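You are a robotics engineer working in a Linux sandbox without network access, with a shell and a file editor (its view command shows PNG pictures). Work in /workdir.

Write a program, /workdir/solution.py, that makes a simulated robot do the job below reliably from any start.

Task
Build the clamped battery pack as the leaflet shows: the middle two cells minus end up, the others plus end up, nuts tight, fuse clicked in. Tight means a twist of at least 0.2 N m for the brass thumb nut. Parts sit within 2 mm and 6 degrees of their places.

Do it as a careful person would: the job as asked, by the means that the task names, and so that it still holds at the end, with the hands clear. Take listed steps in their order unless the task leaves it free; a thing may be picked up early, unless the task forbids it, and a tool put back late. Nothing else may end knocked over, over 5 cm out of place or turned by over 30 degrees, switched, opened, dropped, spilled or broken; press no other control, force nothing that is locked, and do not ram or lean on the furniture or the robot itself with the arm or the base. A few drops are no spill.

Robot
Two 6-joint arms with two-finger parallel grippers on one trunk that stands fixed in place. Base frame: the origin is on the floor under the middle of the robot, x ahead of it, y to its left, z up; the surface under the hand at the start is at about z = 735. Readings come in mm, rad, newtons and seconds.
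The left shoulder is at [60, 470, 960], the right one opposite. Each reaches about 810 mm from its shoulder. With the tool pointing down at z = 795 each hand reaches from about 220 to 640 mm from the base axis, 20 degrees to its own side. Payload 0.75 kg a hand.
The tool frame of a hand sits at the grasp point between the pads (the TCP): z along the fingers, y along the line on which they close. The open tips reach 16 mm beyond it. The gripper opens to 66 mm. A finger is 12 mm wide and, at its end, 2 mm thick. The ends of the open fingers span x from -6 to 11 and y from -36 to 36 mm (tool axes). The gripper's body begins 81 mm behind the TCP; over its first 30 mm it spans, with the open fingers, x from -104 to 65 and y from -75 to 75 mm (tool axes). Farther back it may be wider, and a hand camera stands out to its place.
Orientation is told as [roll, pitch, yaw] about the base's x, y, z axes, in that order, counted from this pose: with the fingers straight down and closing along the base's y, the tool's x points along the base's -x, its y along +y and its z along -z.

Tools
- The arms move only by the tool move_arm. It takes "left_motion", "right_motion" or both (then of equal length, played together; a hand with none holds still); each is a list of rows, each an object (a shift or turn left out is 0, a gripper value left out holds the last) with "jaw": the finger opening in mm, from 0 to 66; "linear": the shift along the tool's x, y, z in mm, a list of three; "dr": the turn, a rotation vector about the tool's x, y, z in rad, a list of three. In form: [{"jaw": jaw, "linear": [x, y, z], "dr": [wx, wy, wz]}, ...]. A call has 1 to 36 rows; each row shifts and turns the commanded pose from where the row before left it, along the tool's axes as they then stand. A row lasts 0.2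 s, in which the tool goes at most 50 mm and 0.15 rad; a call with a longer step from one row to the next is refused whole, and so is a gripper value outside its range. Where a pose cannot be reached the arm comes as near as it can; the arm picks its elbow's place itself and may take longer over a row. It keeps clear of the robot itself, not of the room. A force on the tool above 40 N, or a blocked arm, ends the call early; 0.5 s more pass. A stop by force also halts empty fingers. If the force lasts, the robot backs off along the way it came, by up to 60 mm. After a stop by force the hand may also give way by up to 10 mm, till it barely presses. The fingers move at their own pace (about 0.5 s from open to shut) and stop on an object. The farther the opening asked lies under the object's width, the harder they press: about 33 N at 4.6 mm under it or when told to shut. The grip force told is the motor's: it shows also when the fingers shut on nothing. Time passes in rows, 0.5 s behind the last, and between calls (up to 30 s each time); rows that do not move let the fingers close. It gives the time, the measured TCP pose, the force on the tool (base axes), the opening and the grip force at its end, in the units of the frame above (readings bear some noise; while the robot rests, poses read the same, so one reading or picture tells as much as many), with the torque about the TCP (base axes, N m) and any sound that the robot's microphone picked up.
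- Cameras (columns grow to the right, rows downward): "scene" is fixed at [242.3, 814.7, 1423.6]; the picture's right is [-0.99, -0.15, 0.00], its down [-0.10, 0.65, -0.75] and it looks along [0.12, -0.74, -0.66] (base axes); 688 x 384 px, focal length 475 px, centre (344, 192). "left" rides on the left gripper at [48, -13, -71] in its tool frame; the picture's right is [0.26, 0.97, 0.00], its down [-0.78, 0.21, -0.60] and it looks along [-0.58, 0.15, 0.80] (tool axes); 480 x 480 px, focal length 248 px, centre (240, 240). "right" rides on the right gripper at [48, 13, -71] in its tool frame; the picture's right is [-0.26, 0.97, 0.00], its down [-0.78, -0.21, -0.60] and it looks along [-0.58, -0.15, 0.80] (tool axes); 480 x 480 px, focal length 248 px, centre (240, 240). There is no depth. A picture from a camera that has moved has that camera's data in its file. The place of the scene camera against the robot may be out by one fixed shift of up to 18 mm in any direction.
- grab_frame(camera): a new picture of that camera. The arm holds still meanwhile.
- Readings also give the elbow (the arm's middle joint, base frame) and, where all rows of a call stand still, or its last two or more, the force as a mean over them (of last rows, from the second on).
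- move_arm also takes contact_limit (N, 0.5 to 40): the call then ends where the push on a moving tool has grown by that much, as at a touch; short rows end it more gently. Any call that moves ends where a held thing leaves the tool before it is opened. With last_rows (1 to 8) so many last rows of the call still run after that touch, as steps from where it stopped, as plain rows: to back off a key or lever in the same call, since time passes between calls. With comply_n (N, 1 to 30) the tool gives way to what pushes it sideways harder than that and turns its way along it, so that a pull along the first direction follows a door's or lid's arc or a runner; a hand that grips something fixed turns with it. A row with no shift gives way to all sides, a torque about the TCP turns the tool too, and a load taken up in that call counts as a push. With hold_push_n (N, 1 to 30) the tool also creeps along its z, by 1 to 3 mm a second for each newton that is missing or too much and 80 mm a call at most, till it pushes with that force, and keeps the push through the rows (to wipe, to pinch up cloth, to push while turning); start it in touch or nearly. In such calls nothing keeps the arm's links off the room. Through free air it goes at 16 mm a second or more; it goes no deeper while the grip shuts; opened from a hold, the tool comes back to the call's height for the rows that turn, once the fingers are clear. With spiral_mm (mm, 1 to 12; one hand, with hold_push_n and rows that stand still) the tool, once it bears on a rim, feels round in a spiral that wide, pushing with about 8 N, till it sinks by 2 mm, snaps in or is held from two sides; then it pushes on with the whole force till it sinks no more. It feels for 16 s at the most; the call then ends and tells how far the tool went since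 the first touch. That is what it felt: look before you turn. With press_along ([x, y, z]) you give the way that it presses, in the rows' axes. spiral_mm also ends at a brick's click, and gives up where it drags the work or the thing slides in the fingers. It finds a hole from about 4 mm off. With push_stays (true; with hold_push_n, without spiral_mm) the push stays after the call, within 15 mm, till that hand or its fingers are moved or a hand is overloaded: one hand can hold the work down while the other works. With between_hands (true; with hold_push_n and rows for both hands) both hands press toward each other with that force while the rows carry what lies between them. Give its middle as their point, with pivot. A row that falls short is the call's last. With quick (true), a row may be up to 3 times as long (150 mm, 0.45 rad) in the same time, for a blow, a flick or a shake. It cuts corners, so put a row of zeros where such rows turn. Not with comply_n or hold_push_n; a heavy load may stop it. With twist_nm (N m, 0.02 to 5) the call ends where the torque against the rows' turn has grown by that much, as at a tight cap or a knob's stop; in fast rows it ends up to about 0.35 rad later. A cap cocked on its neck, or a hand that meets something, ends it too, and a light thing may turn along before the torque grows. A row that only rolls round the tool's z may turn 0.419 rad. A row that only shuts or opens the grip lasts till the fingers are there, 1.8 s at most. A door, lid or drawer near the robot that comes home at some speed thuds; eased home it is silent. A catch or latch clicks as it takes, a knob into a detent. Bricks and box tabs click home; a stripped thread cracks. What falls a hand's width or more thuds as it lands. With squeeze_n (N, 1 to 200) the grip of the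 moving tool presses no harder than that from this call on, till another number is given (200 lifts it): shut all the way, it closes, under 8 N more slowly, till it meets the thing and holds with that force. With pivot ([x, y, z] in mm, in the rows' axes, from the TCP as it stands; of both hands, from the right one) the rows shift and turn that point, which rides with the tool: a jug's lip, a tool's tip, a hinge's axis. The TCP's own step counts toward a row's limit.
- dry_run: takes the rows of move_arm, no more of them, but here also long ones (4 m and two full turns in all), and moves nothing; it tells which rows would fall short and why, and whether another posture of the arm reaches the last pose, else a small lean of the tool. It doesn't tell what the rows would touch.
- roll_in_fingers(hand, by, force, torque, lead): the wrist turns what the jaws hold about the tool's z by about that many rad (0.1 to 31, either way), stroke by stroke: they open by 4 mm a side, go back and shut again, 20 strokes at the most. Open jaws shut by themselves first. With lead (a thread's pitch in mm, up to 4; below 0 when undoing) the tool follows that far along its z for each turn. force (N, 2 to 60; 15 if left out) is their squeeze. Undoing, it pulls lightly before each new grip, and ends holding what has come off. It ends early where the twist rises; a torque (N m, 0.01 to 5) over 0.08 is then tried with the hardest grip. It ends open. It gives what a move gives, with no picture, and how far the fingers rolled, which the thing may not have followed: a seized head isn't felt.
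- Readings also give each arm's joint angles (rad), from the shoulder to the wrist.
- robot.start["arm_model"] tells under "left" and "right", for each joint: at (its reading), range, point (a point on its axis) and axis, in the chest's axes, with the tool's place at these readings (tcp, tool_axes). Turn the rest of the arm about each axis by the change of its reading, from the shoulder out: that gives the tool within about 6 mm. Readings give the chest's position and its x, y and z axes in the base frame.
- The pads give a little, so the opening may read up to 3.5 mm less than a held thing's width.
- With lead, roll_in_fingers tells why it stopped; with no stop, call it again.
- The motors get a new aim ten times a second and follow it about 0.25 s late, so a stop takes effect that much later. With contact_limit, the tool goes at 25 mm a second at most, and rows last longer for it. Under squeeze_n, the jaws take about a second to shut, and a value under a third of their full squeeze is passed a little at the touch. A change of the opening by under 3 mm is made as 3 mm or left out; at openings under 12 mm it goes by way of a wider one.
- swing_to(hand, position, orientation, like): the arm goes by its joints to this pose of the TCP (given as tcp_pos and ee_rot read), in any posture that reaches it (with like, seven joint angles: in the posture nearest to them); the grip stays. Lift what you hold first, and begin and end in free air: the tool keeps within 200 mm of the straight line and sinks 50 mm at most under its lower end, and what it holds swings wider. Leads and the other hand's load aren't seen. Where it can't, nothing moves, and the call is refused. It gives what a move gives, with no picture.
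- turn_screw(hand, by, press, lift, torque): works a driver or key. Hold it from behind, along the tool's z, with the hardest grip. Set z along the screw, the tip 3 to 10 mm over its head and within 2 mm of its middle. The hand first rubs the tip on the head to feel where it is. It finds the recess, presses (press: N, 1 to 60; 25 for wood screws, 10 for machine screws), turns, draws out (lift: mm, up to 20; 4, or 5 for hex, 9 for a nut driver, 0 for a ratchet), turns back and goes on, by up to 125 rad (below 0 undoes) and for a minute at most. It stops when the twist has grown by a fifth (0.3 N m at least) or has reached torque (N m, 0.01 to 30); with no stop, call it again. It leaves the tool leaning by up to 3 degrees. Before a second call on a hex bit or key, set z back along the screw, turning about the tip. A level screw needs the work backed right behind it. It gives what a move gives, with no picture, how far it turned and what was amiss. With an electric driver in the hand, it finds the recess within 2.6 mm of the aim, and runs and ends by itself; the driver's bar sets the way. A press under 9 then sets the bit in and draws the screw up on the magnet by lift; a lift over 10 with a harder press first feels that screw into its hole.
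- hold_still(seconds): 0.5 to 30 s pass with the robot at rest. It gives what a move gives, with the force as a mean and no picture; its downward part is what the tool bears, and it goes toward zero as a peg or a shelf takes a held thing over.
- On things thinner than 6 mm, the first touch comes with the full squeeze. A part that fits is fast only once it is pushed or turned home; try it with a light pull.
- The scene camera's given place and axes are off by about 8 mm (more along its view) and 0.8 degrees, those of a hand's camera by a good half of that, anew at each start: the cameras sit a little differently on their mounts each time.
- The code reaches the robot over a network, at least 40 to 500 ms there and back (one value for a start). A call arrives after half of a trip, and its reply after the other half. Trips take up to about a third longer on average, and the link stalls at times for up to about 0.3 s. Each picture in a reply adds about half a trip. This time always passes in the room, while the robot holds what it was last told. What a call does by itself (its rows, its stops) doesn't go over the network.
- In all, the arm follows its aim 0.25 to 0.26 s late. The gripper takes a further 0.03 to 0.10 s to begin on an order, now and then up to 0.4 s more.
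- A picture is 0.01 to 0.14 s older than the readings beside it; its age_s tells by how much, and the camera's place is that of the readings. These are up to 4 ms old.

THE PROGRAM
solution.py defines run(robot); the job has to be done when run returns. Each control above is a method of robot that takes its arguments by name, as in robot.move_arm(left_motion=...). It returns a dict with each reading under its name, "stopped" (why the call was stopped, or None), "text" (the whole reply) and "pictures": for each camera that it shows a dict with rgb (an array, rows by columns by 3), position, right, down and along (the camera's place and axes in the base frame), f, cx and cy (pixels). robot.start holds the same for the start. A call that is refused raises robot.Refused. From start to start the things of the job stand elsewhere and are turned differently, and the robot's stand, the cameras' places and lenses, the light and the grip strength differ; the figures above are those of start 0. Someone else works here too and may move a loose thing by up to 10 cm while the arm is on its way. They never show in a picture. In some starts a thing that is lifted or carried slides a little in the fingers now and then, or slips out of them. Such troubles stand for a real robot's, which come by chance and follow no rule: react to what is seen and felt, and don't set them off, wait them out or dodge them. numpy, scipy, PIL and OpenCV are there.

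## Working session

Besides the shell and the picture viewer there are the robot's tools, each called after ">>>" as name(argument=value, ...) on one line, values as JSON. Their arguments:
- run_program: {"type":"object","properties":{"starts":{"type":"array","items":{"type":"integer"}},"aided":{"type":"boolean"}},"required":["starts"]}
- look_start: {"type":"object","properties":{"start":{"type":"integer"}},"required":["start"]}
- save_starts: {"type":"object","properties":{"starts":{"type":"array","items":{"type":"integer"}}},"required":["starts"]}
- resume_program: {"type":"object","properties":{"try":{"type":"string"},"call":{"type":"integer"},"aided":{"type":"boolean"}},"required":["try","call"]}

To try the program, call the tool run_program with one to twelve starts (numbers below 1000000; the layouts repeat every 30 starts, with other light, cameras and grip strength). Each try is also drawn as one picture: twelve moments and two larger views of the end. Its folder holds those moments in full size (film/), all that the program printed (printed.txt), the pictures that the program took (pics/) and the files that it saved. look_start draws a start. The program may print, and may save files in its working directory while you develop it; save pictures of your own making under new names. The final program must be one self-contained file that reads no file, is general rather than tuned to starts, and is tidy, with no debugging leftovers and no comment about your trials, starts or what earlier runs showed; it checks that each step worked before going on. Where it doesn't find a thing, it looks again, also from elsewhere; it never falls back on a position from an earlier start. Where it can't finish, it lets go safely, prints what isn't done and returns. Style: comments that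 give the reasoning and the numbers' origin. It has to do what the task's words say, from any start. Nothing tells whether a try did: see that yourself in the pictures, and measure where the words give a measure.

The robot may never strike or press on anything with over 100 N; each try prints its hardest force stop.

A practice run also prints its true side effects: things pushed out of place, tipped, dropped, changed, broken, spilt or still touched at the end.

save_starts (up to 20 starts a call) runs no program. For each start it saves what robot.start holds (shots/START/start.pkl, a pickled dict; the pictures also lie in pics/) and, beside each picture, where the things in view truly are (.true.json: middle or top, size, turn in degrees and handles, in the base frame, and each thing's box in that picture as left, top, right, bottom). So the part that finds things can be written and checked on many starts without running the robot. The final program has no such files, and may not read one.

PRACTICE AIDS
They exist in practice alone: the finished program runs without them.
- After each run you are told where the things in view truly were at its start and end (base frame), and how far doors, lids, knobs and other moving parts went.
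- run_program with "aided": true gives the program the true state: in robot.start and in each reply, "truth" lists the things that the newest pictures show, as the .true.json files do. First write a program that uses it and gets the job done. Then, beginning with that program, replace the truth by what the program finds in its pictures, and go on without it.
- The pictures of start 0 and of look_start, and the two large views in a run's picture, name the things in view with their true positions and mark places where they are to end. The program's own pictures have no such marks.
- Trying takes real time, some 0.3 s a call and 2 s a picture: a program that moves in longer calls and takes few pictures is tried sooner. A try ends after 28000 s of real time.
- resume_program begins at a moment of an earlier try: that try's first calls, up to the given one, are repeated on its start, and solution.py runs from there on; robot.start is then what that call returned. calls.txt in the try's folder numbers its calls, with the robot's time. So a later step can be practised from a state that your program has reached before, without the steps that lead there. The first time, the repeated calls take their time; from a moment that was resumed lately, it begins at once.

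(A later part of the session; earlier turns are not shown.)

```bash
cd /workdir && cat src/f_plan.py
```

```text
# ---------------------------------------------------------------------------
# Planning: which hand takes a thing, how, and by what way.
# Costs have no unit.  For scale, leaning the hand by 20 degrees costs 1.
# ---------------------------------------------------------------------------
LEANS = np.array([0, 10, 18, 26, 34, 41, 47]) * DEG
STEEP_LEANS = np.r_[LEANS, np.array([54, 70, 90]) * DEG]       # for what may be found lying on its side
PICK_PLAY, PLACE_PLAY = 10.0, 5.0      # how much wider than a thing the fingers are opened
HOVER = 45.0                           # from this far back a thing is looked at before it is taken
RELAY_COST = 7.0                       # of setting a thing down to take it anew
# The rest of the hand in its own frame, as measured in pictures of it: rail, camera, stalk, housing and wrist.
HAND_BOXES = np.array([[(-31.3, -77, -116), (11.7, 77, -84.7)], [(40, -25, -108), (62, -3, -86)],
                       [(10, -20, -105), (50, 8, -97)], [(-110, -21, -149), (-68, 21, -103)],
                       [(-70, -35, -260), (35, 35, -116)]])
BLADE, KNUCKLE = (np.unique(ConvexHull(corners).equations.round(6), axis=0) for corners in finger_hulls(0)[::2])
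HAND_CORNERS = np.vstack([grid(*box.T) for box in HAND_BOXES[[0, 1, 3, 4]]])
TRUNK = 190, 885       # the robot keeps its hands off its trunk's front (x) and top (z); 15 and 30 mm are added


class Grips:
    """The ways to hold a shape.  `hands[i, k]` is the hand's pose in its frame; k runs over its symmetries."""

    def __init__(self, shape, *pinches):
        rows = [row for pinch in pinches for row in pinch]
        turns = {1: 1, 2: 2, 0: 16}[shape.ends]
        symmetries = self.turns = pose(axes=about(2, np.arange(turns) * 2 * math.pi / turns))
        if shape is SLEEVE:
            symmetries = np.vstack([symmetries, symmetries @ pose(Z * 46, rot(X * math.pi))])
        hands, self.widths, self.costs, self.leans = map(np.array, zip(*rows))
        self.hands = symmetries @ hands[:, None]
        # A nut has to be held square to be screwed on, and a frame held by its holes cannot be built in.
        self.builds = (self.leans == 0) if shape is NUT else self.costs < 2
        if shape in PLATES:      # leaning fingers get only a corner onto 4 mm of copper
            self.costs += 2 * (self.leans / (20 * DEG)) ** 2
            self.builds &= np.abs(self.leans) < 20 * DEG
        if shape is FUSE:        # the camera looks 27 degrees off the fingers; from straight above, no tilt shows
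            self.costs += 4 * np.exp(-((self.leans - 27 * DEG) / (18 * DEG)) ** 2)


def pinch(point, width, yaws=(0,), floor=0.0, cost=0.0, past=4.0, leans=LEANS, frame=pose()):
    """Grips that close across y (turned by a yaw) at a point, leaning either way about the line of closing.

    The tips reach `past` the point, but their corners, 4.9 mm to each side, stay above `floor`.
    """
    for yaw, lean in grid(np.array(yaws) * DEG, np.r_[leans, -leans[1:]]):
        hand = pose(point, rot(Z * yaw) @ rot(Y * lean) @ POINT_DOWN) @ pose(Z * past)
        hand[2, 3] = max(hand[2, 3], floor + 4.9 * abs(math.sin(lean)))
        yield frame @ hand, width, cost, lean


def across(width, floor, yaws=(0,), shifts=(0, -9, 9, -26, 26)):
    """Pinches of a flat part's sides; off its middle, it is more apt to tip in the fingers."""
    return [pinch((x, 0, floor), width, yaws, floor, abs(x) / 20) for x in shifts]


GRIPS = {shape: Grips(shape, *pinches) for shape, pinches in {
    BASE: [pinch((x, 0, 86), 5.8, range(0, 360, 30)) for x in (-ROD_X, ROD_X)],
    # A thing may slide by 9 mm in the fingers, so they reach deep: on the rack, past a plate's underside.
    NARROW: [pinch((0, 0, 0), 46, floor=floor, cost=cost) for floor, cost in ((-3, 0), (0.6, 1.5))],
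    WIDE: [pinch((x, 0, 0), 46, floor=floor, cost=cost + abs(x) / 20) for floor, cost in ((-3, 0), (0.6, 1.5)) for x in (0, -8, 8)],
    LOWER: across(56, 1.8) + [pinch((12, 12, 10), 6, (90, 270), cost=2)],
    UPPER: across(56, 1.0, (0, 180)) + [pinch((-12, 12, 5), 7.7, (90, 270), 1.0, cost=2)],
    TERMINAL: across(56, 1.2, (0, 180)) + [pinch((0, 0, 13), 14, (0, 180), 9.5, 0.3),
                                           pinch((0, 0, 13), 34, (90, 270), 9.5, 0.6)],
    PACK: across(56, 74, (0, 180), [0]),       # by the upper frame, which the nuts keep on
    CELL: [pinch((0, 0, z), 18, cost=cost, leans=STEEP_LEANS, frame=frame)
           for z, cost in ((52, 0), (57, 1.9)) for frame in (pose(), END_OVER_END)],
    SLEEVE: [pinch((0, 0, 36), 16, leans=STEEP_LEANS)],
    # The wrist rolls about the TCP, so that and not the middle of the fingertips goes over the nut's axis.
    NUT: [pinch((-TCP_TO_HAND[0, 3], 0, 7), NUT_WIDTH, floor=3, leans=STEEP_LEANS[:-2])],
    # A fuse that lies flat is taken by its ends, leaning one way, and stood up by leaning the other way.
    # If it lies too far off for that, it is first fetched: leaning over its blades, or by its top and the blades' tips.
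    FUSE: [pinch((x, 0, 23), 8.7, cost=abs(x) / 7, leans=STEEP_LEANS) for x in (0, -7, 7)]
    + [pinch((0, 0, z), 28.6, [90], cost=cost, past=past, leans=np.r_[STEEP_LEANS, np.array([108, 124, 135]) * DEG])
       for z, past, cost in ((22, 4, 0.5), (19, 0, 1.5))]
    + [pinch((0, 0, 4), 30, (0, 180), 1.0, 5, frame=pose((0, -4.35, 15), rot(-X * 90 * DEG)))],
}.items()}


TIPS = np.array([4.9 * X, -4.9 * X])       # the corners of a fingertip


def opening(width, play=PICK_PLAY):
    return min(WIDEST, width + play)


def room(arm, hand, jaw, points, blades=True):
    """How far the points are from the hand, at least.  Its bulky parts are taken 3 mm larger."""
    points = carry(inv(hand), points) * (1, arm.sign, 1)      # the right hand mirrors the left
    points = points[(points[:, 2] < 30) & (np.abs(points[:, :2] + (25, 0)) < 115).all(1)]
    gaps = [np.maximum(low - points, points - high).max(1) - 3 for low, high in HAND_BOXES]
    points[:, 1] = np.abs(points[:, 1]) - jaw / 2
    gaps += [(points @ piece[:, :3].T + piece[:, 3]).max(1) for piece in (KNUCKLE, BLADE)[:1 + blades]]
    return np.min(gaps, initial=30.0)


def strain(arm, hands, bent=0.75, askew=0.0):
    """Cost of the arm's posture for hand poses; infinite where it cannot be had, or not held over the bench.

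    With the elbow bent less than `bent`, or the shoulder near the end of its range, the arm lands less surely.
    """
    _, lift, elbow, forearm, _, roll = np.moveaxis(arm.joints_for(hands), -1, 0)
    lean = np.arccos(np.clip(-hands[..., 2, 2], -1, 1))
    cost = (lean / (20 * DEG)) ** 2 / 2 + (np.maximum(bent - elbow, 0) / 0.3) ** 2 + forearm ** 2 / 2 + roll ** 2 / 20
    cost += (np.maximum(lift - 1.1, 0) / 0.06) ** 2
    x, z = (hands[..., k, :].astype('f4') @ np.c_[HAND_CORNERS * (1, arm.sign, 1), np.ones(len(HAND_CORNERS))].T.astype('f4')
            for k in (0, 2))
    clear = (z > np.where(x < TRUNK[0], TRUNK[1], TABLE + 8)).all(-1) & (hands[..., 2, 3] - 4.9 * np.sin(lean) > TABLE + 0.3)
    level = np.abs(hands[..., 2, 1]) < 0.1 + askew       # both fingertips at one height, unless the thing lies askew
    return np.where(arm.reaches(hands, 0.015) & clear & level & (lean < 68 * DEG), cost, np.inf)


def skewed(hands, skew):
    """Hand poses turned about the vertical through their fingertips."""
    return pose(hands[..., :3, 3], rot(Z * skew) @ hands[..., :3, :3]) if skew else hands


def ease(arm, shape, at, rise=None, skew=0):
    """Cost of the posture for every grip of a thing at a pose (or at many).

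    With a `rise` the pose is its seat, and the arm has to reach so far above that, too.
    """
    if at.ndim == 3:       # one by one would be slow, all at once would fill the memory
        return np.vstack([ease(arm, shape, some[None], rise)[0] for some in np.array_split(at, len(at) // 20 + 1)])
    hands = skewed(at[..., None, None, :, :] @ GRIPS[shape].hands, skew)
    if rise is None:
        return strain(arm, hands, askew=np.sort(np.abs(at[..., 2, :3]))[..., 1].max())
    return np.where(arm.reaches(pose(Z * rise) @ hands) & GRIPS[shape].builds[:, None], strain(arm, hands, 1.0), np.inf)


class Move:
    """A plan: the arm, its hand's pose in the thing's frame, the thing's last pose, and how askew the fingers come at it."""

    def __init__(self, cost, arm=None, grip=None, width=None, end=None, skew=0):
        self.cost, self.arm, self.grip, self.width, self.end, self.skew = cost, arm, grip, width, end, skew


class Station:
    """A pose at which a thing is taken or let go, and what each way to hold it there costs."""

    def __init__(self, world, thing, at, rise=None, skew=0):
        self.shape, self.pose, self.skew, self.play = thing.shape, at, skew, PICK_PLAY if rise is None else PLACE_PLAY
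        self.postures = {arm: ease(arm, thing.shape, at, rise, skew) for arm in world.arms}
        self.around = [points[norm(points[:, :2] - at[:2, 3], axis=1) < 260] for points in (world.solids(thing), world.relief)]
        self.best_turn = functools.cache(self.best_turn)

    def best_turn(self, arm, row):
        """Cost and hand pose of the best among the turns of one grip, by posture and room."""
        grips, postures = GRIPS[self.shape], self.postures[arm][row]
        jaw, best = opening(grips.widths[row], self.play), (np.inf, None)
        for turn in np.argsort(postures):
            if postures[turn] >= best[0]:
                break
            grip = grips.hands[row, turn]
            hand = skewed(self.pose @ grip, self.skew)
            gap, doubt = (room(arm, hand, jaw, points[points[:, 2] > hand[2, 3] + 1]) for points in self.around)
            gap = min(gap, room(arm, grip, jaw, self.shape.skin, blades=False) + 4)
            # A light part may be brushed by a fingertip.  The relief is a guess, so it forbids nothing.
            cost = postures[turn] + 6 * math.exp(-gap / 3) + 4 * math.exp(-doubt / 12) if gap > -2 else np.inf
            best = min(best, (cost, grip), key=lambda pair: pair[0])
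        return best


def plan_move(start, end):
    """The best way to take a thing from one station to another in one go.  Its cost is infinite if there is none."""
    grips, best = GRIPS[start.shape], Move(np.inf)
    for arm in start.postures:
        bounds = start.postures[arm].min(1) + end.postures[arm].min(1) + grips.costs
        for row in np.argsort(bounds):
            if bounds[row] >= best.cost:
                break
            (first, grip), (second, last_grip) = start.best_turn(arm, row), end.best_turn(arm, row)
            if first + second + grips.costs[row] < best.cost:
                best = Move(first + second + grips.costs[row], arm, grip, grips.widths[row],
                            end.pose @ last_grip @ inv(grip), start.skew)
    return best


def rests_on_bench(shape):
    return [rest for stance in STANCES for rest in stance.rests
            if stance.shape is shape and carry(rest, shape.skin)[:, 2].min() < 1]


def relay_spots(world, thing):
    """Free spots for a thing, what it costs to have it stand near tall things there, and each arm's postures."""
    rests = [rest for rest in rests_on_bench(thing.shape) if thing.shape.ends or abs(rest[2, 2]) > 0.5]       # none that would roll
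    spots = np.vstack([world.spots(thing, rest, 16) for rest in rests])
    most = 300000 // GRIPS[thing.shape].hands[..., 0, 0].size       # for the sake of time
    spots = spots[np.linspace(0, len(spots) - 1, min(len(spots), most, 700)).astype(int)]
    tall = np.vstack([world.solids(thing), world.relief])
    tall = tall[tall[:, 2] > TABLE + 40][::5, :2]
    crowding = np.array([6 * np.exp(-norm(tall - spot[:2, 3], axis=1).min() / 40) for spot in spots])
    return spots, crowding, {arm: ease(arm, thing.shape, spots).min(-1) for arm in world.arms}


def plan_relay(world, thing, start, end, spots, crowding, postures):
    """The best way to a free spot from which the thing can be built in."""
    grips, best = GRIPS[thing.shape], Move(np.inf)
    costs = RELAY_COST + crowding + norm(spots[:, :2, 3] - start.pose[:2, 3], axis=1) / 400
    for station in (start, end):
        rows = {arm: [station.best_turn(arm, row)[0] for row in range(len(grips.costs))] for arm in world.arms}
        costs += np.min([(postures[arm] + rows[arm] + grips.costs).min(-1) for arm in world.arms], 0)
    for tried, k in enumerate(np.argsort(costs)[:160:4]):
        if costs[k] + tried / 3 >= best.cost:
            break
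        spot = Station(world, thing, spots[k])
        move = plan_move(start, spot)
        move.cost += plan_move(spot, end).cost + RELAY_COST
        best = min(best, move, key=lambda move: move.cost)
    return best


def drawn_in(arm, hand, least=0.0):
    """The hand pose moved toward its shoulder by so much, and further till it can be reached."""
    inward = np.append(unit((shoulder(arm.sign) - hand[:3, 3])[:2]), 0)
    hands = pose(np.arange(least, 250, 5)[:, None] * inward) @ hand
    return hands[arm.reaches(hands).argmax()]


def sweep(joints):
    """Rows of joint angles through these waypoints, easing in and out of each."""
    rows = []
    for a, b in zip(joints, joints[1:]):
        # At the fastest, 0.13 rad a row, and 0.075 rad (about 40 mm) for the three joints that carry the hand.
        count = int(np.max(np.abs(b - a) / np.repeat([0.075, 0.13], 3)) * math.pi / 2) + 2
        if np.abs(b - a).max() > 1e-3:
            rows += list(a + (b - a) * (1 - np.cos(np.linspace(0, math.pi, count + 1)[1:, None])) / 2)
    return np.array(rows or joints[-1:])


def route(world, arm, goal):
    """Rows of joint angles to a hand pose: up, across with room to spare, and down."""
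    points = np.vstack([world.solids(arm.held)[::2], world.relief])
    load = carry(arm.held.grip, np.vstack(arm.held.shape.hulls)) if arm.held else np.zeros((1, 3))
    low, high = load.min(0), load.max(0)
    sag = 20 if arm.held and arm.held.shape is PACK else 0       # under its 0.6 kg, as measured far out
    best = np.inf, None
    for rise, pull in grid(np.arange(0, 200, 20), [0, 50, 110]):
        cost = rise / 40 + pull / 50
        if cost >= best[0]:
            continue
        level = min(arm.hand[2, 3], goal[2, 3]) + rise
        first, last = (pose(Z * max(0, level - end[2, 3])) @ end for end in (arm.hand, goal))
        ways = arm.joints_for(np.array([drawn_in(arm, first), drawn_in(arm, first, pull),
                                        drawn_in(arm, last, pull), drawn_in(arm, last)]))
        for hand in pose(-Z * sag) @ arm.hand_at(sweep(ways)[::2]):
            near = points[norm(points[:, :2] - hand[:2, 3], axis=1) < 240]
            seen = carry(inv(hand), near)
            gap = min(room(arm, hand, max(arm.jaw, 20), near), carry(hand, load)[:, 2].min() - TABLE - BLOCK_TOP,
                      np.maximum(low - seen, seen - high).max(1).min(initial=30))
            cost += max(0, 24 - gap) ** 2 / 40      # in motion the hand strays by 10 mm and more
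        if cost < best[0]:
            best = cost, ways
    first, last = arm.hand_at(best[1][[0, -1]])
    return np.vstack([arm.straight(arm.hand, first, 20), sweep(best[1]), arm.straight(last, goal, 20)])


def plan_task(world, pack, task):
    """A thing for a task, a move for it, and whether that ends in the pack or on the way there.  No thing if there is none."""
    seat, rise = pack @ pose(Z * task.drop) @ task.seat, task.gate + 30
    loose = [thing for thing in world.all(task.shape) if thing.seat is None]
    on_pack = [thing for thing in loose if np.abs(carry(inv(pack), thing.middle)[:2] / (62, 29)).max() < 1]
    things = on_pack or [thing for thing in loose if task.takes(thing)] or loose
    things.sort(key=lambda thing: norm(thing.middle - seat[:3, 3]))
    end = Station(world, things[0], seat, rise)
    spots, best = functools.cache(lambda thing: relay_spots(world, thing)), (None, Move(np.inf), False)
    # Where no hand gets square to a thing, the fingers come askew and turn it as they close.
    for skew, cost in ((0, 0), (10, 5), (-10, 5), (20, 12), (-20, 12)):
        starts = functools.cache(lambda thing: Station(world, thing, thing.pose, skew=skew * DEG))
        for final in (True, False):
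            for rank, thing in enumerate(things):
                if best[1].cost > cost + (1 if final else RELAY_COST + 3 + 6 * rank):
                    move = plan_move(starts(thing), end) if final else plan_relay(world, thing, starts(thing), end, *spots(thing))
                    move.cost += cost
                    best = min(best, (thing, move, final), key=lambda option: option[1].cost)
    return best


def awkwardness(sites, x):
    """How ill poses of the pack suit the tightening of its nut at x.  Up to 1 will do.

    The hand on that nut's side has to stand upright over it, which the links allow up to 582 mm from its shoulder.
    The other leans onto the other nut, up to 680 mm off.  They clear each other if the pack is within 32 degrees of crosswise.
    """
    middle, half = sites[..., :2, 3], x * sites[..., :2, 0]
    near, far = (np.where(sign * half[..., 1:] > 0, shoulder(1)[:2], shoulder(-1)[:2]) for sign in (1, -1))
    return np.max([(norm(middle + half - near, axis=-1) - 482) / 100, (norm(middle - half - far, axis=-1) - 580) / 100,
                   np.abs(sites[..., 0, 0]) / math.sin(32 * DEG)], 0)


def apart(sites, other):
    """About how far the pack's ends move between poses."""
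    return norm((sites - other)[..., :2, [0, 3]] * (60, 1), axis=(-2, -1))


def plan_shift(world, pack, x, last):
    """The move that brings the stacked pack to where its nut at x can be tightened, and the other too unless that is the last."""
    best, start = Move(np.inf), Station(world, pack, pack.pose)
    for margin, cost in ((18, 0), (12, 2), (7, 6)):
        spots = world.spots(pack, pose(), margin)
        this, other = (4 * ill ** 2 + 12 * (ill > 1) for ill in (awkwardness(spots, x), awkwardness(spots, -x)))
        costs = cost + 2 * this + (not last) * np.minimum(other, 16)
        costs += np.exp((310 - spots[:, 0, 3]) / 20)       # well in from the bench's front edge, and by a short way
        costs += apart(spots, pack.pose) / 80
        for k in np.argsort(costs)[:30]:
            if costs[k] < best.cost:
                move = plan_move(start, Station(world, pack, spots[k]))
                move.cost += costs[k]
                best = min(best, move, key=lambda move: move.cost)
    return best


def in_the_way(world, site):
    """The things on the bench that lie too near to where the base is to stand."""
    near = distance_to(Thing(PACK, site).footprint()) < 12
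    return [thing for thing in world.things if thing.shape is not BASE and thing.underside < 2 and (near & thing.footprint()).any()]


def plan_setup(world, site, tasks):
    """The next thing to move and its move, so that the base comes to stand at a site.  No thing if it stands there."""
    base = world.all(BASE)[0]
    if apart(base.pose, site) < 8:
        return None, Move(0)
    for thing in in_the_way(world, site):
        task = next(task for task in tasks if task.shape is thing.shape)
        seat = Station(world.with_only([]), thing, site @ task.seat, task.gate + 30)
        reserved = world.with_only(world.things + [Thing(PACK, site)])
        return thing, plan_relay(reserved, thing, Station(world, thing, thing.pose), seat, *relay_spots(reserved, thing))
    return base, plan_move(Station(world, base, base.pose), Station(world, base, site))


def rehearse(world, site, tasks):
    """What the job would cost with the base at this site, as the growing pack gets in the way."""
    world, total = world.with_only(map(copy.copy, world.things)), 0
    while (step := plan_setup(world, site, tasks))[0]:
        thing, move = step
        if not move.arm:
            return np.inf
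        thing.pose, total = move.end, total + move.cost
    for task in tasks:
        thing, move, _ = plan_task(world, site, task)
        total += min(move.cost, 100)
        if thing:
            thing.pose, thing.seat = site @ task.seat, task.seat
    return total


def plan_site(world, tasks):
    """The pose of the base in which the job is easiest.  Loose parts can be cleared away for it; the rack and the block not."""
    base, loose = world.all(BASE)[0], list(world.things)
    bench = world.with_only(thing for thing in world.things if thing.underside > 2)

    def shifting(sites):       # what it would cost to shift the stacked pack for its nuts
        ill = np.array([awkwardness(sites, x) for x in (-ROD_X, ROD_X)])
        return np.clip((ill - 0.75) * 50, 0, 12).sum(0)

    sites, extras = base.pose[None], np.zeros(1)
    for margin, cost in ((18, 0), (12, 3), (7, 8)):
        free = bench.spots(base, pose(), margin)
        stretch = sum((norm(free[:, :2, 3] - shoulder(arm.sign)[:2], axis=1) / 300) ** 4 for arm in world.arms)
        free = free[np.argsort(stretch + shifting(free) / 3)[:330:3]]
        sites, extras = np.vstack([sites, free]), np.r_[extras, np.full(len(free), RELAY_COST + cost)]
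    extras += shifting(sites)
    # The cost by reach alone ranks the sites that are worth rehearsing.
    costs = extras + [0, *(RELAY_COST * len(in_the_way(world, site)) for site in sites[1:])]
    for task in tasks:
        thing = next((thing for thing in loose if task.takes(thing)), None)
        if thing:
            loose.remove(thing)
            direct = relayed = np.inf
            for arm in world.arms:
                onward = ease(arm, task.shape, sites @ task.seat, task.rise).min(-1) + GRIPS[task.shape].costs
                direct = np.minimum(direct, (onward + ease(arm, task.shape, thing.pose).min(-1)).min(-1))
                relayed = np.minimum(relayed, onward.min(-1) + RELAY_COST + 2)
            costs += np.minimum(direct, relayed)
    tried = []
    for k in np.argsort(costs):
        if len(tried) == 8 or any(costs[k] + 20 + 6 * len(tried) >= cost for cost, _ in tried):       # clearances add 20 at least
            break
        if all(apart(sites[k], other) > 35 for _, other in tried):
            tried.append((extras[k] + rehearse(world, sites[k], tasks), sites[k]))
    cost, site = min(tried, key=lambda pair: pair[0])
    return site if cost < np.inf else base.pose
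```

```bash
cd /workdir && cat src/d_vision.py
```

```text
# ---------------------------------------------------------------------------
# Vision.  A part is found by its colour and outline, then its edges are
# fitted to the picture to a fraction of a pixel.
# ---------------------------------------------------------------------------
SIGHT_RANGE = 470.0       # farther off, a pixel covers 2 mm and the small parts blur
MAP_PITCH = 2.0
MAP = np.stack(np.meshgrid(*(np.arange(*span, MAP_PITCH) for span in BENCH), indexing='ij'), -1)


class Fit:
    """A shape's pose in a camera's frame, and what the picture alone says about it."""

    def __init__(self, view, place, slope, misfit, share, shown):
        self.arm, self.joints, self.place = view.arm, view.joints, place
        self.share = share       # of the edges that should show, so many were found
        self.shown = shown       # of all edges that face the camera, so many are not hidden
        self.merit = share - np.abs(misfit).mean() / 2
        basis, self.root = np.linalg.qr(slope)
        self.offset = basis.T @ misfit

    def misfit(self, place):
        """Six numbers, in standard deviations, for how badly another pose would match the picture."""
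        return self.root @ unstep(inv(self.place) @ place) - self.offset

    @property
    def pose(self):
        return self.arm.camera_at(self.joints, self.arm.errors) @ self.place


def good(fit, share=0.8, shown=0.4):
    return fit is not None and fit.share > share and fit.shown > shown


def best_of(fits):
    return max((fit for fit in fits if fit), key=lambda fit: fit.merit, default=None)


class View:
    """One picture of a hand camera."""

    def __init__(self, picture, arm, hiding=(1, -1)):
        self.picture, self.rgb, self.focal = picture, picture['rgb'], picture['f']
        self.centre = np.array([picture['cx'], picture['cy']]) - 0.5
        self.arm, self.joints, self.jaw = arm, arm.joints, arm.jaw
        self.smooth = cv2.GaussianBlur(self.rgb.astype('f4'), (0, 0), 0.6)
        self.covered, self.colours, self.images = np.zeros(self.rgb.shape[:2], 'u1'), {}, {}
        for corners in finger_hulls(self.jaw) if arm.mount is not None else ():
            if np.sign(corners[:, 1].mean()) in hiding:
                self.cover(carry(inv(arm.mount), corners), 3)

    @property
    def camera(self):
        return self.arm.camera_at(self.joints, self.arm.errors)

    def cover(self, points, margin):
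        """Leave out what a convex thing with these corners (camera frame) covers."""
        cv2.fillConvexPoly(self.covered, self.hull(points), 1)
        cv2.polylines(self.covered, [self.hull(points)], True, 1, 2 * margin)

    def hull(self, points):
        return cv2.convexHull(np.clip(self.pixels(points), -3000, 3000).round().astype('i4'))

    def pixels(self, points):
        return points[..., :2] / np.maximum(points[..., 2:], 1) * self.focal + self.centre

    def shows(self, pixels):
        inside = ((pixels > 3) & (pixels < np.array(self.covered.shape[::-1]) - 4)).all(-1)
        column, row = np.moveaxis(np.where(inside[..., None], pixels + 0.5, 0).astype(int), -1, 0)
        return inside & (self.covered[row, column] == 0)

    def faces(self, point):
        seen = carry(inv(self.camera), point)
        return norm(seen) < SIGHT_RANGE and np.abs(seen[:2]).max() < seen[2] * 1.1

    def outline(self, shape, place, blockers=()):
        """The edge samples that should show: points, pixels, normals in the picture, and weights."""
        eye = inv(place)[:3, 3]
        points, tangents, weights = shape.samples(eye)
        seen = carry(place, points)
        pixels = self.pixels(seen)
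        keep = self.shows(pixels) & (seen[:, 2] > 10) & ~shape.hides(points, eye)
        for other, at in blockers:
            keep &= ~other.hides(carry(inv(at), seen), inv(at)[:3, 3], 0.3)
        along = unit(self.pixels(carry(place, points + 0.1 * tangents)) - pixels)
        return points[keep], pixels[keep], along[keep, ::-1] * (1, -1), weights[keep]

    def edge_images(self, shape):
        """The channels in which to look for a shape's edges, and the grain of those.

        The grain is the edge's direction at each pixel, as cosine and sine of twice its angle; it fades where there is none.
        """
        copper = shape in PLATES
        if copper not in self.images:
            # Brightness and two colour differences.  Copper has dark sides and reflections, so there the hue counts most.
            image = cv2.transform(self.smooth, np.array([[.33, .34, .33], [1, -1, 0], [.4, .4, -.8]], 'f4'))
            if copper:
                image = np.dstack([image[..., :2] / 2, 200 * image[..., 1] / (self.smooth[..., :2].sum(2) + 20)])
            blurred = cv2.GaussianBlur(image, (0, 0), 1.0)
            across, down = cv2.Sobel(blurred, -1, 1, 0) / 8, cv2.Sobel(blurred, -1, 0, 1) / 8
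            xx, yy, xy = (across ** 2).sum(2), (down ** 2).sum(2), (across * down).sum(2)
            self.images = {copper: (image, np.dstack([xx - yy, 2 * xy]) * ((1 - self.covered) / (xx + yy + 6))[..., None])}
        return self.images[copper]

    def seek_edges(self, shape, pixels, normals, reach):
        """Offset and contrast of the most likely edge within `reach` pixels along each normal."""
        offsets = np.arange(-2 * reach - 3, 2 * reach + 4) * 0.5
        profile = 0
        for aside in (-1, 0, 1):
            at = (pixels + normals[:, ::-1] * (aside, -aside))[:, None] + normals[:, None] * offsets[:, None]
            profile = profile + cv2.remap(self.edge_images(shape)[0], at.astype('f4'), None, cv2.INTER_CUBIC,
                                          borderMode=cv2.BORDER_REPLICATE) / 3
        rise, offsets = norm(profile[:, 2:] - profile[:, :-2], axis=2), offsets[2:-2]
        peak = (rise[:, 1:-1] >= rise[:, :-2]) & (rise[:, 1:-1] > rise[:, 2:])
        score = peak * np.sqrt(rise[:, 1:-1]) * np.exp(-0.7 * (offsets / reach) ** 2)
        rows, best = np.arange(len(pixels)), score.argmax(1)
        before, top, after = (rise[rows, best + k] for k in range(3))
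        found = score[rows, best] > 0
        return found * (offsets[best] + 0.25 * (before - after) / np.minimum(before - 2 * top + after, -1e-6)), found * top

    def fit(self, shape, guess, prior, blockers=(), reaches=(4, 3, 2, 2)):
        """Move a shape from a guess (camera frame) till its edges lie on the picture's.  None if too little shows."""
        place = guess
        for reach in reaches:
            points, pixels, normals, weights = self.outline(shape, place, blockers)
            if len(points) < 10:
                return None
            offsets, contrast = self.seek_edges(shape, pixels, normals, reach)
            goals = (pixels * normals).sum(1) + offsets
            for turn in range(4):
                seen = carry(place, points)
                misfit = goals - (self.pixels(seen) * normals).sum(1)
                slope = np.c_[normals, -(normals * seen[:, :2]).sum(1) / seen[:, 2]] * self.focal / seen[:, 2:]
                slope = slope @ place[:3, :3]
                # Faint edges and outliers count less.  Neighbours err alike, hence all of 0.8 px a sample.
                trust = np.sqrt(weights / (1 + 25 / (contrast ** 2 + 1e-9)) / (1 + (4 * misfit / reach) ** 2)) / 0.8
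                slope = np.c_[slope, np.cross(points, slope)] * trust[:, None]
                if turn < 3:
                    place = place @ step(np.linalg.solve(slope.T @ slope + prior, slope.T @ (misfit * trust)
                                                         - prior @ unstep(inv(guess) @ place)))
        found = weights @ ((np.abs(misfit) < 1) & (contrast > 4))
        whole = shape.samples(inv(place)[:3, 3])[2].sum()
        return Fit(self, place, slope, misfit * trust, found / weights.sum(), weights.sum() / whole)

    def match(self, shape, places, blockers=()):
        """For many nearby poses (camera frame): how well the picture's edges run along the shape's."""
        points, _, normals, weights = self.outline(shape, places[len(places) // 2], blockers)
        if len(points) < 10:
            return np.zeros(len(places))
        wanted = np.c_[normals[:, 0] ** 2 - normals[:, 1] ** 2, 2 * normals.prod(1)] * (weights / weights.sum())[:, None]
        grain, wanted = self.edge_images(shape)[1], wanted.ravel().astype('f4')
        return np.concatenate([self.sample(grain, part, points).reshape(len(part), -1) @ wanted
                               for part in np.array_split(places, len(places) // 300 + 1)])

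    def sample(self, image, places, points):
        """An image's values where a shape's points fall, for each of its poses."""
        x, y, z = np.swapaxes(places[:, :3], 0, 1).astype('f4') @ np.c_[points, np.ones(len(points))].T.astype('f4')
        scale, (across, down) = float(self.focal) / np.maximum(z, 1), self.centre.tolist()
        return cv2.remap(image, x * scale + across, y * scale + down, cv2.INTER_LINEAR)

    def sight(self, shape, guess, span, sink=1.0, lean=0.005, blockers=()):
        """Fit a thing that rests within `span` mm of a pose (base frame).

        Its height and tilt are taken as known to `sink` mm and `lean` rad.
        """
        camera, middle = inv(self.camera), carry(guess, shape.middle)
        still = shape.ends == 0 and abs(guess[2, 2]) > 0.9
        across = np.linspace(-span, span, 13)
        turns = [0] if still else np.linspace(-1, 1, 7) * min(0.2, span / norm(shape.middle - shape.skin, axis=1).max())
        tries = grid(across, across, sink * np.array([-1.5, 0, 1.5] if sink > 3 else [0]), turns)
        places = camera @ pose(tries[:, :3] + middle, about(2, tries[:, 3])) @ pose(-middle) @ guess
        scores, fits = self.match(shape, places, [(other, camera @ at) for other, at in blockers]), []
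        # From close by the steps span several pixels, and the best of them may put an edge on its neighbour.
        for _ in range(4 if norm(carry(camera, middle)) < 200 else 1):
            best = scores.argmax()
            fits.append(self.refine(shape, self.camera @ places[best], spread((span, span, sink), (lean, lean, 0.1)),
                                    blockers, (6, 4, 3, 2, 2) if sink > 3 else (3, 2, 2)))
            if good(fits[-1], 0.93, 0):
                break
            scores[norm(tries[:, :2] - tries[best, :2], axis=1) < span / 5] = -1
        return best_of(fits)

    def refine(self, shape, guess, prior, blockers, reaches=(3, 2, 2)):
        """Fit a thing from a close guess.  The guess, its prior and the blockers are in the base frame."""
        camera, axes = inv(self.camera), np.kron(np.eye(2), guess[:3, :3])
        return self.fit(shape, camera @ guess, axes.T @ prior @ axes, [(other, camera @ at) for other, at in blockers], reaches)

    def sight_held(self, shape, grip, doubt, blockers=()):
        """Fit the thing in the fingers.

        Between flat pads it can only shift along x and z and turn about y; `doubt` gives by about how much.
        """
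        # A finger hides some of it only where the thing or the camera stands out past that finger.
        across = np.append(carry(grip, shape.skin)[:, 1], self.arm.mount[1, 3])
        view = View(self.picture, self.arm, [side for side in (1, -1) if (side * across).max() > self.jaw / 2 + 2])
        camera, pitches = inv(self.camera), (0.8, 0.8, 0.02)
        tries = grid(*(np.arange(-n, n + 1) * pitch for n, pitch in zip(3 * (np.array(doubt) // pitches), pitches)))
        places = camera @ self.arm.hand_at(self.joints) @ pose(np.insert(tries[:, :2], 1, 0, 1), about(1, tries[:, 2])) @ grip
        blockers = [(other, camera @ at) for other, at in blockers]
        # Where the picture leaves it open, the thing has most likely not moved.
        place = places[(view.match(shape, places, blockers) - 0.015 * norm(tries / doubt, axis=1)).argmax()]
        slope = jacobian(lambda six: unstep(grip @ step(six) @ inv(grip)), np.zeros(6))[1]
        skew = 0.06 if shape is FUSE else 0.008       # the fuse's ends are too narrow for the pads to square it
        return view.fit(shape, place, slope.T @ spread((doubt[0], 0.3, doubt[1] / 2), (skew, doubt[2] / 2, skew)) @ slope,
                        blockers, (3, 2, 2))

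    @property
    def tint(self):
        """Log of red over green, of blue over green, and of brightness, each against the bench's wood."""
        red, green, blue = np.moveaxis(np.log(self.smooth + 4) - self.arm.wood.astype('f4'), -1, 0)
        return red - green, blue - green, (red + green + blue) / 3

    def colour(self, name):
        """1 where a pixel has this colour, -1 where not.  Limits lie between the parts' measured tints."""
        if not self.colours:
            red, blue, bright = self.tint
            glare = self.smooth[..., 0] > 246        # on copper and brass, red saturates first
            self.colours = {'wood': (np.abs(red) < 0.075) & (np.abs(blue) < 0.11) & (bright > -0.8),
                            'grey': (blue > 0.13) & (blue < 0.42) & (red < -0.03),
                            'white': (blue > 0.06) & (blue < 0.42) & (red < 0.03) & (bright > -0.35),
                            'purple': blue > 0.48,
                            'orange': (red > 0.13) & (blue < 0) | glare & (blue < 0.12),
                            'yellow': (blue < -0.2) & (red < 0.22) | glare & (red < 0)}
        return (2 * self.colours[name].astype('f4') - 1) * (1 - self.covered)

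    def overhead(self, image, z):
        """An image of this picture laid on the MAP, as if all in it lay so high over the bench."""
        (left, front), size = MAP[0, 0], MAP.shape[1::-1]
        plane = inv(self.camera)[:3] @ [[0, MAP_PITCH, left], [MAP_PITCH, 0, front], [0, 0, TABLE + z], [0, 0, 1]]
        lens = np.c_[np.eye(3, 2) * self.focal, [*self.centre, 1]]
        eye, along = self.camera[:3, 3], self.camera[:3, 2]
        x, y, z = MAP[:, :1, 0] - eye[0], MAP[:1, :, 1] - eye[1], TABLE - eye[2]
        near = (x ** 2 + z ** 2 < SIGHT_RANGE ** 2 - y ** 2) & (x * along[0] + z * along[2] > 30 - y * along[1])
        return cv2.warpPerspective(image, lens @ plane, size, flags=cv2.INTER_LINEAR | cv2.WARP_INVERSE_MAP) * near

    def bare(self):
        """Where on the MAP this picture shows bare bench: the colour of wood, and no edges near."""
        shade = cv2.GaussianBlur(self.tint[2], (0, 0), 1.0)
        rough = np.hypot(cv2.Sobel(shade, -1, 1, 0), cv2.Sobel(shade, -1, 0, 1)) / 8 > 0.035
        plain = (self.colour('wood') > 0) & ~rough
        return self.overhead(cv2.erode(plain.astype('f4'), np.ones((5, 5))), 0) > 0.9

    def clear_of(self, things):
        """1 where the picture shows none of these things, else 0."""
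        clear = np.ones(self.covered.shape, 'u1')
        for thing in things:
            for corners in thing.shape.hulls:
                seen = carry(inv(self.camera) @ thing.pose, corners)
                if seen[:, 2].min() > 10:
                    cv2.fillConvexPoly(clear, self.hull(seen), 0)
        return clear

    def candidates(self, stance, known):
        """Poses on the bench where a stance's pattern of colour shows, the best first."""
        clear = self.clear_of(known)
        layers = [(self.overhead(self.colour(name) * clear, z), points, weight)
                  for name, z, points, weight in stance.pattern]
        scores, yaws = np.zeros((2, *MAP.shape[:2]))
        for yaw in [0] if stance.round else np.arange(0, math.pi, (5 if stance.shape in SLABS else 10) * DEG):
            score = 0
            for layer, points, weight in layers:
                cells = np.round(points @ rot(Z * yaw)[:2, :2].T / MAP_PITCH).astype(int)
                half = np.abs(cells).max()
                padded, (rows, columns) = np.pad(layer, half), layer.shape
                score = score + sum(padded[i:i + rows, j:j + columns] for i, j in cells + half) * (weight / len(cells))
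            yaws[score > scores] = yaw
            scores = np.maximum(score, scores)
        found = []
        while len(found) < 8 and scores.max() > 0.4:
            best = np.unravel_index(scores.argmax(), scores.shape)
            found.append(flat(*MAP[best], TABLE, yaws[best]))
            scores[norm(MAP - MAP[best], axis=2) < (40 if stance.shape in SLABS else 14)] = 0
        return found

    def polarity(self, at, blockers):
        """Above 0 where a cell at this pose has its black band at the minus end, below 0 where at the other."""
        place = inv(self.camera) @ at
        eye = inv(place)[:3, 3]
        facing = math.atan2(eye[1], eye[0]) + np.linspace(-0.8, 0.8, 9)
        votes = 0
        for z, way in ((4.5, -1), (60.5, 1)):
            points = np.c_[9 * np.cos(facing), 9 * np.sin(facing), np.full(9, z)]
            seen = carry(place, points)
            keep = self.shows(self.pixels(seen))
            for other, where in blockers:
                keep &= ~other.hides(carry(inv(where) @ at, points), inv(where)[:3] @ self.camera[:, 3], 1)
            wide = min(4, 6 * self.focal * norm(eye[:2]) / norm(seen[4]) ** 2)       # the band, in pixels
            votes += way * wide * keep @ self.sample(self.colour('purple'), place[None], points)[0] / 9
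        return votes

    def copper(self, plate, at):
        """Whether a plate's face shows at this pose.  An empty pocket has the same outline, but the cells' ends show in it."""
        points = np.vstack([circle(4) + (x, y) for x in ((-12, 12) if plate is WIDE else (0,)) for y in (-12, 12)])
        return self.sample(self.colour('orange'), (inv(self.camera) @ at)[None], np.insert(points, 2, 4, axis=1)).mean()

    def likeness(self, stance, at):
        """How well the picture shows a stance's pattern at this pose: 1 is perfect."""
        place = (inv(self.camera) @ at)[None]
        return sum(weight * self.sample(self.colour(name), place, np.insert(points, 2, z, axis=1)).mean()
                   for name, z, points, weight in stance.pattern)


def find_mount(views, sign):
    """The camera's pose in the hand frame, from the fingers at several openings."""
    along, right = unit(np.array([-0.578, 0.152 * sign, 0.802])), np.array([0.256 * sign, 0.967, 0])   # from the task
    right = unit(right - along * (along @ right))
    told = inv(pose((48, -13 * sign, -71), np.c_[right, np.cross(along, right), along])) @ TCP_TO_HAND
    hand = told
    for span in (17, 2):
        places = hand @ pose(grid(*[np.linspace(-span, span, 21)] * 3))
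        hand = places[sum(view.match(finger_edges(view.jaw), places) for view in views).argmax()]
    fits = [view.fit(finger_edges(view.jaw), hand, spread(5, 0.05)) for view in views]
    if min(fit.share if fit else 0 for fit in fits) < 0.5:
        raise Trouble('the fingers do not show clearly')
    # The mount's turn is told to about a third of a degree, its place only to several mm.
    misfit = lambda six: np.concatenate([unstep(inv(told) @ hand @ step(six)) / np.repeat([6, 0.006], 3)]
                                        + [fit.misfit(hand @ step(six)) for fit in fits])
    off, slope = jacobian(misfit, np.zeros(6))
    return inv(hand @ step(-np.linalg.lstsq(slope, off, rcond=None)[0]))


def find_wood(views):
    """The bench's colour in one camera: most of what it sees of the middle of the bench is bare wood."""
    samples = []
    for view in views:
        seen = carry(inv(view.camera), grid(np.arange(280, 620, 10), np.arange(0, 350, 10), [TABLE]))
        column, row = view.pixels(seen)[view.shows(view.pixels(seen)) & (seen[:, 2] > 10)].round().astype(int).T
        samples.append(view.smooth[row, column])
    return np.median(np.log(np.vstack(samples) + 4), 0)


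def calibrate(arms, stays):
    """Fit the arms' errors to all sightings.

    A stay is a thing with the fits made while it stood untouched.  It stands
    level at a known height, so only its place and turn on the bench are free.
    """
    fits = [fit for stay in stays for fit in stay.fits]
    owner = np.array([k for k, stay in enumerate(stays) for _ in stay.fits])
    camera = np.array([arms.index(fit.arm) for fit in fits])
    joints, roots, offsets, undo = (np.array(list(map(get, fits))) for get in (
        lambda f: f.joints, lambda f: f.root, lambda f: f.offset, lambda f: inv(f.place)))

    def misfits(error, move):
        cameras = np.zeros((len(fits), 4, 4))
        for k, arm in enumerate(arms):
            cameras[camera == k] = arm.camera_at(joints[camera == k], arm.errors + error)
        poses = np.array([stay.pose for stay in stays])
        poses = pose(poses[:, :3, 3] + (*move[:2], 0), rot(Z * move[2]) @ poses[:, :3, :3])
        return (roots @ unstep(undo @ inv(cameras) @ poses[owner])[..., None])[..., 0] - offsets

    count = len(ERROR_SPREAD)
    for _ in range(5):
        off, slope = jacobian(lambda v: misfits(v[:count], v[count:]).ravel(), np.zeros(count + 3))
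        off, slope = off.reshape(-1, 6), slope.reshape(len(fits), 6, -1)
        badness = (off ** 2).sum(1)
        trust = 1 / np.sqrt(1 + badness / max(12, 2 * np.median(badness)))      # a wrong match must not count
        full = np.zeros((len(fits), 6, 2 * count + 3 * len(stays)))
        for row, part, k, j in zip(full, slope, camera, owner):
            row[:, k * count:(k + 1) * count], row[:, 2 * count + 3 * j:][:, :3] = part[:, :count], part[:, count:]
        full = (full * trust[:, None, None]).reshape(6 * len(fits), -1)
        hold = np.r_[ERROR_SPREAD, ERROR_SPREAD, np.tile([50, 50, 0.1], len(stays))] ** -2.0
        known = np.r_[arms[0].errors, arms[1].errors, np.zeros(3 * len(stays))]
        change = -np.linalg.solve(full.T @ full + np.diag(hold), full.T @ (off * trust[:, None]).ravel() + hold * known)
        for k, arm in enumerate(arms):
            arm.errors = arm.errors + change[k * count:(k + 1) * count]
        for stay, (x, y, yaw) in zip(stays, change[2 * count:].reshape(-1, 3)):
            stay.pose = pose(stay.pose[:3, 3] + (x, y, 0), rot(Z * yaw) @ stay.pose[:3, :3])
    return badness
```

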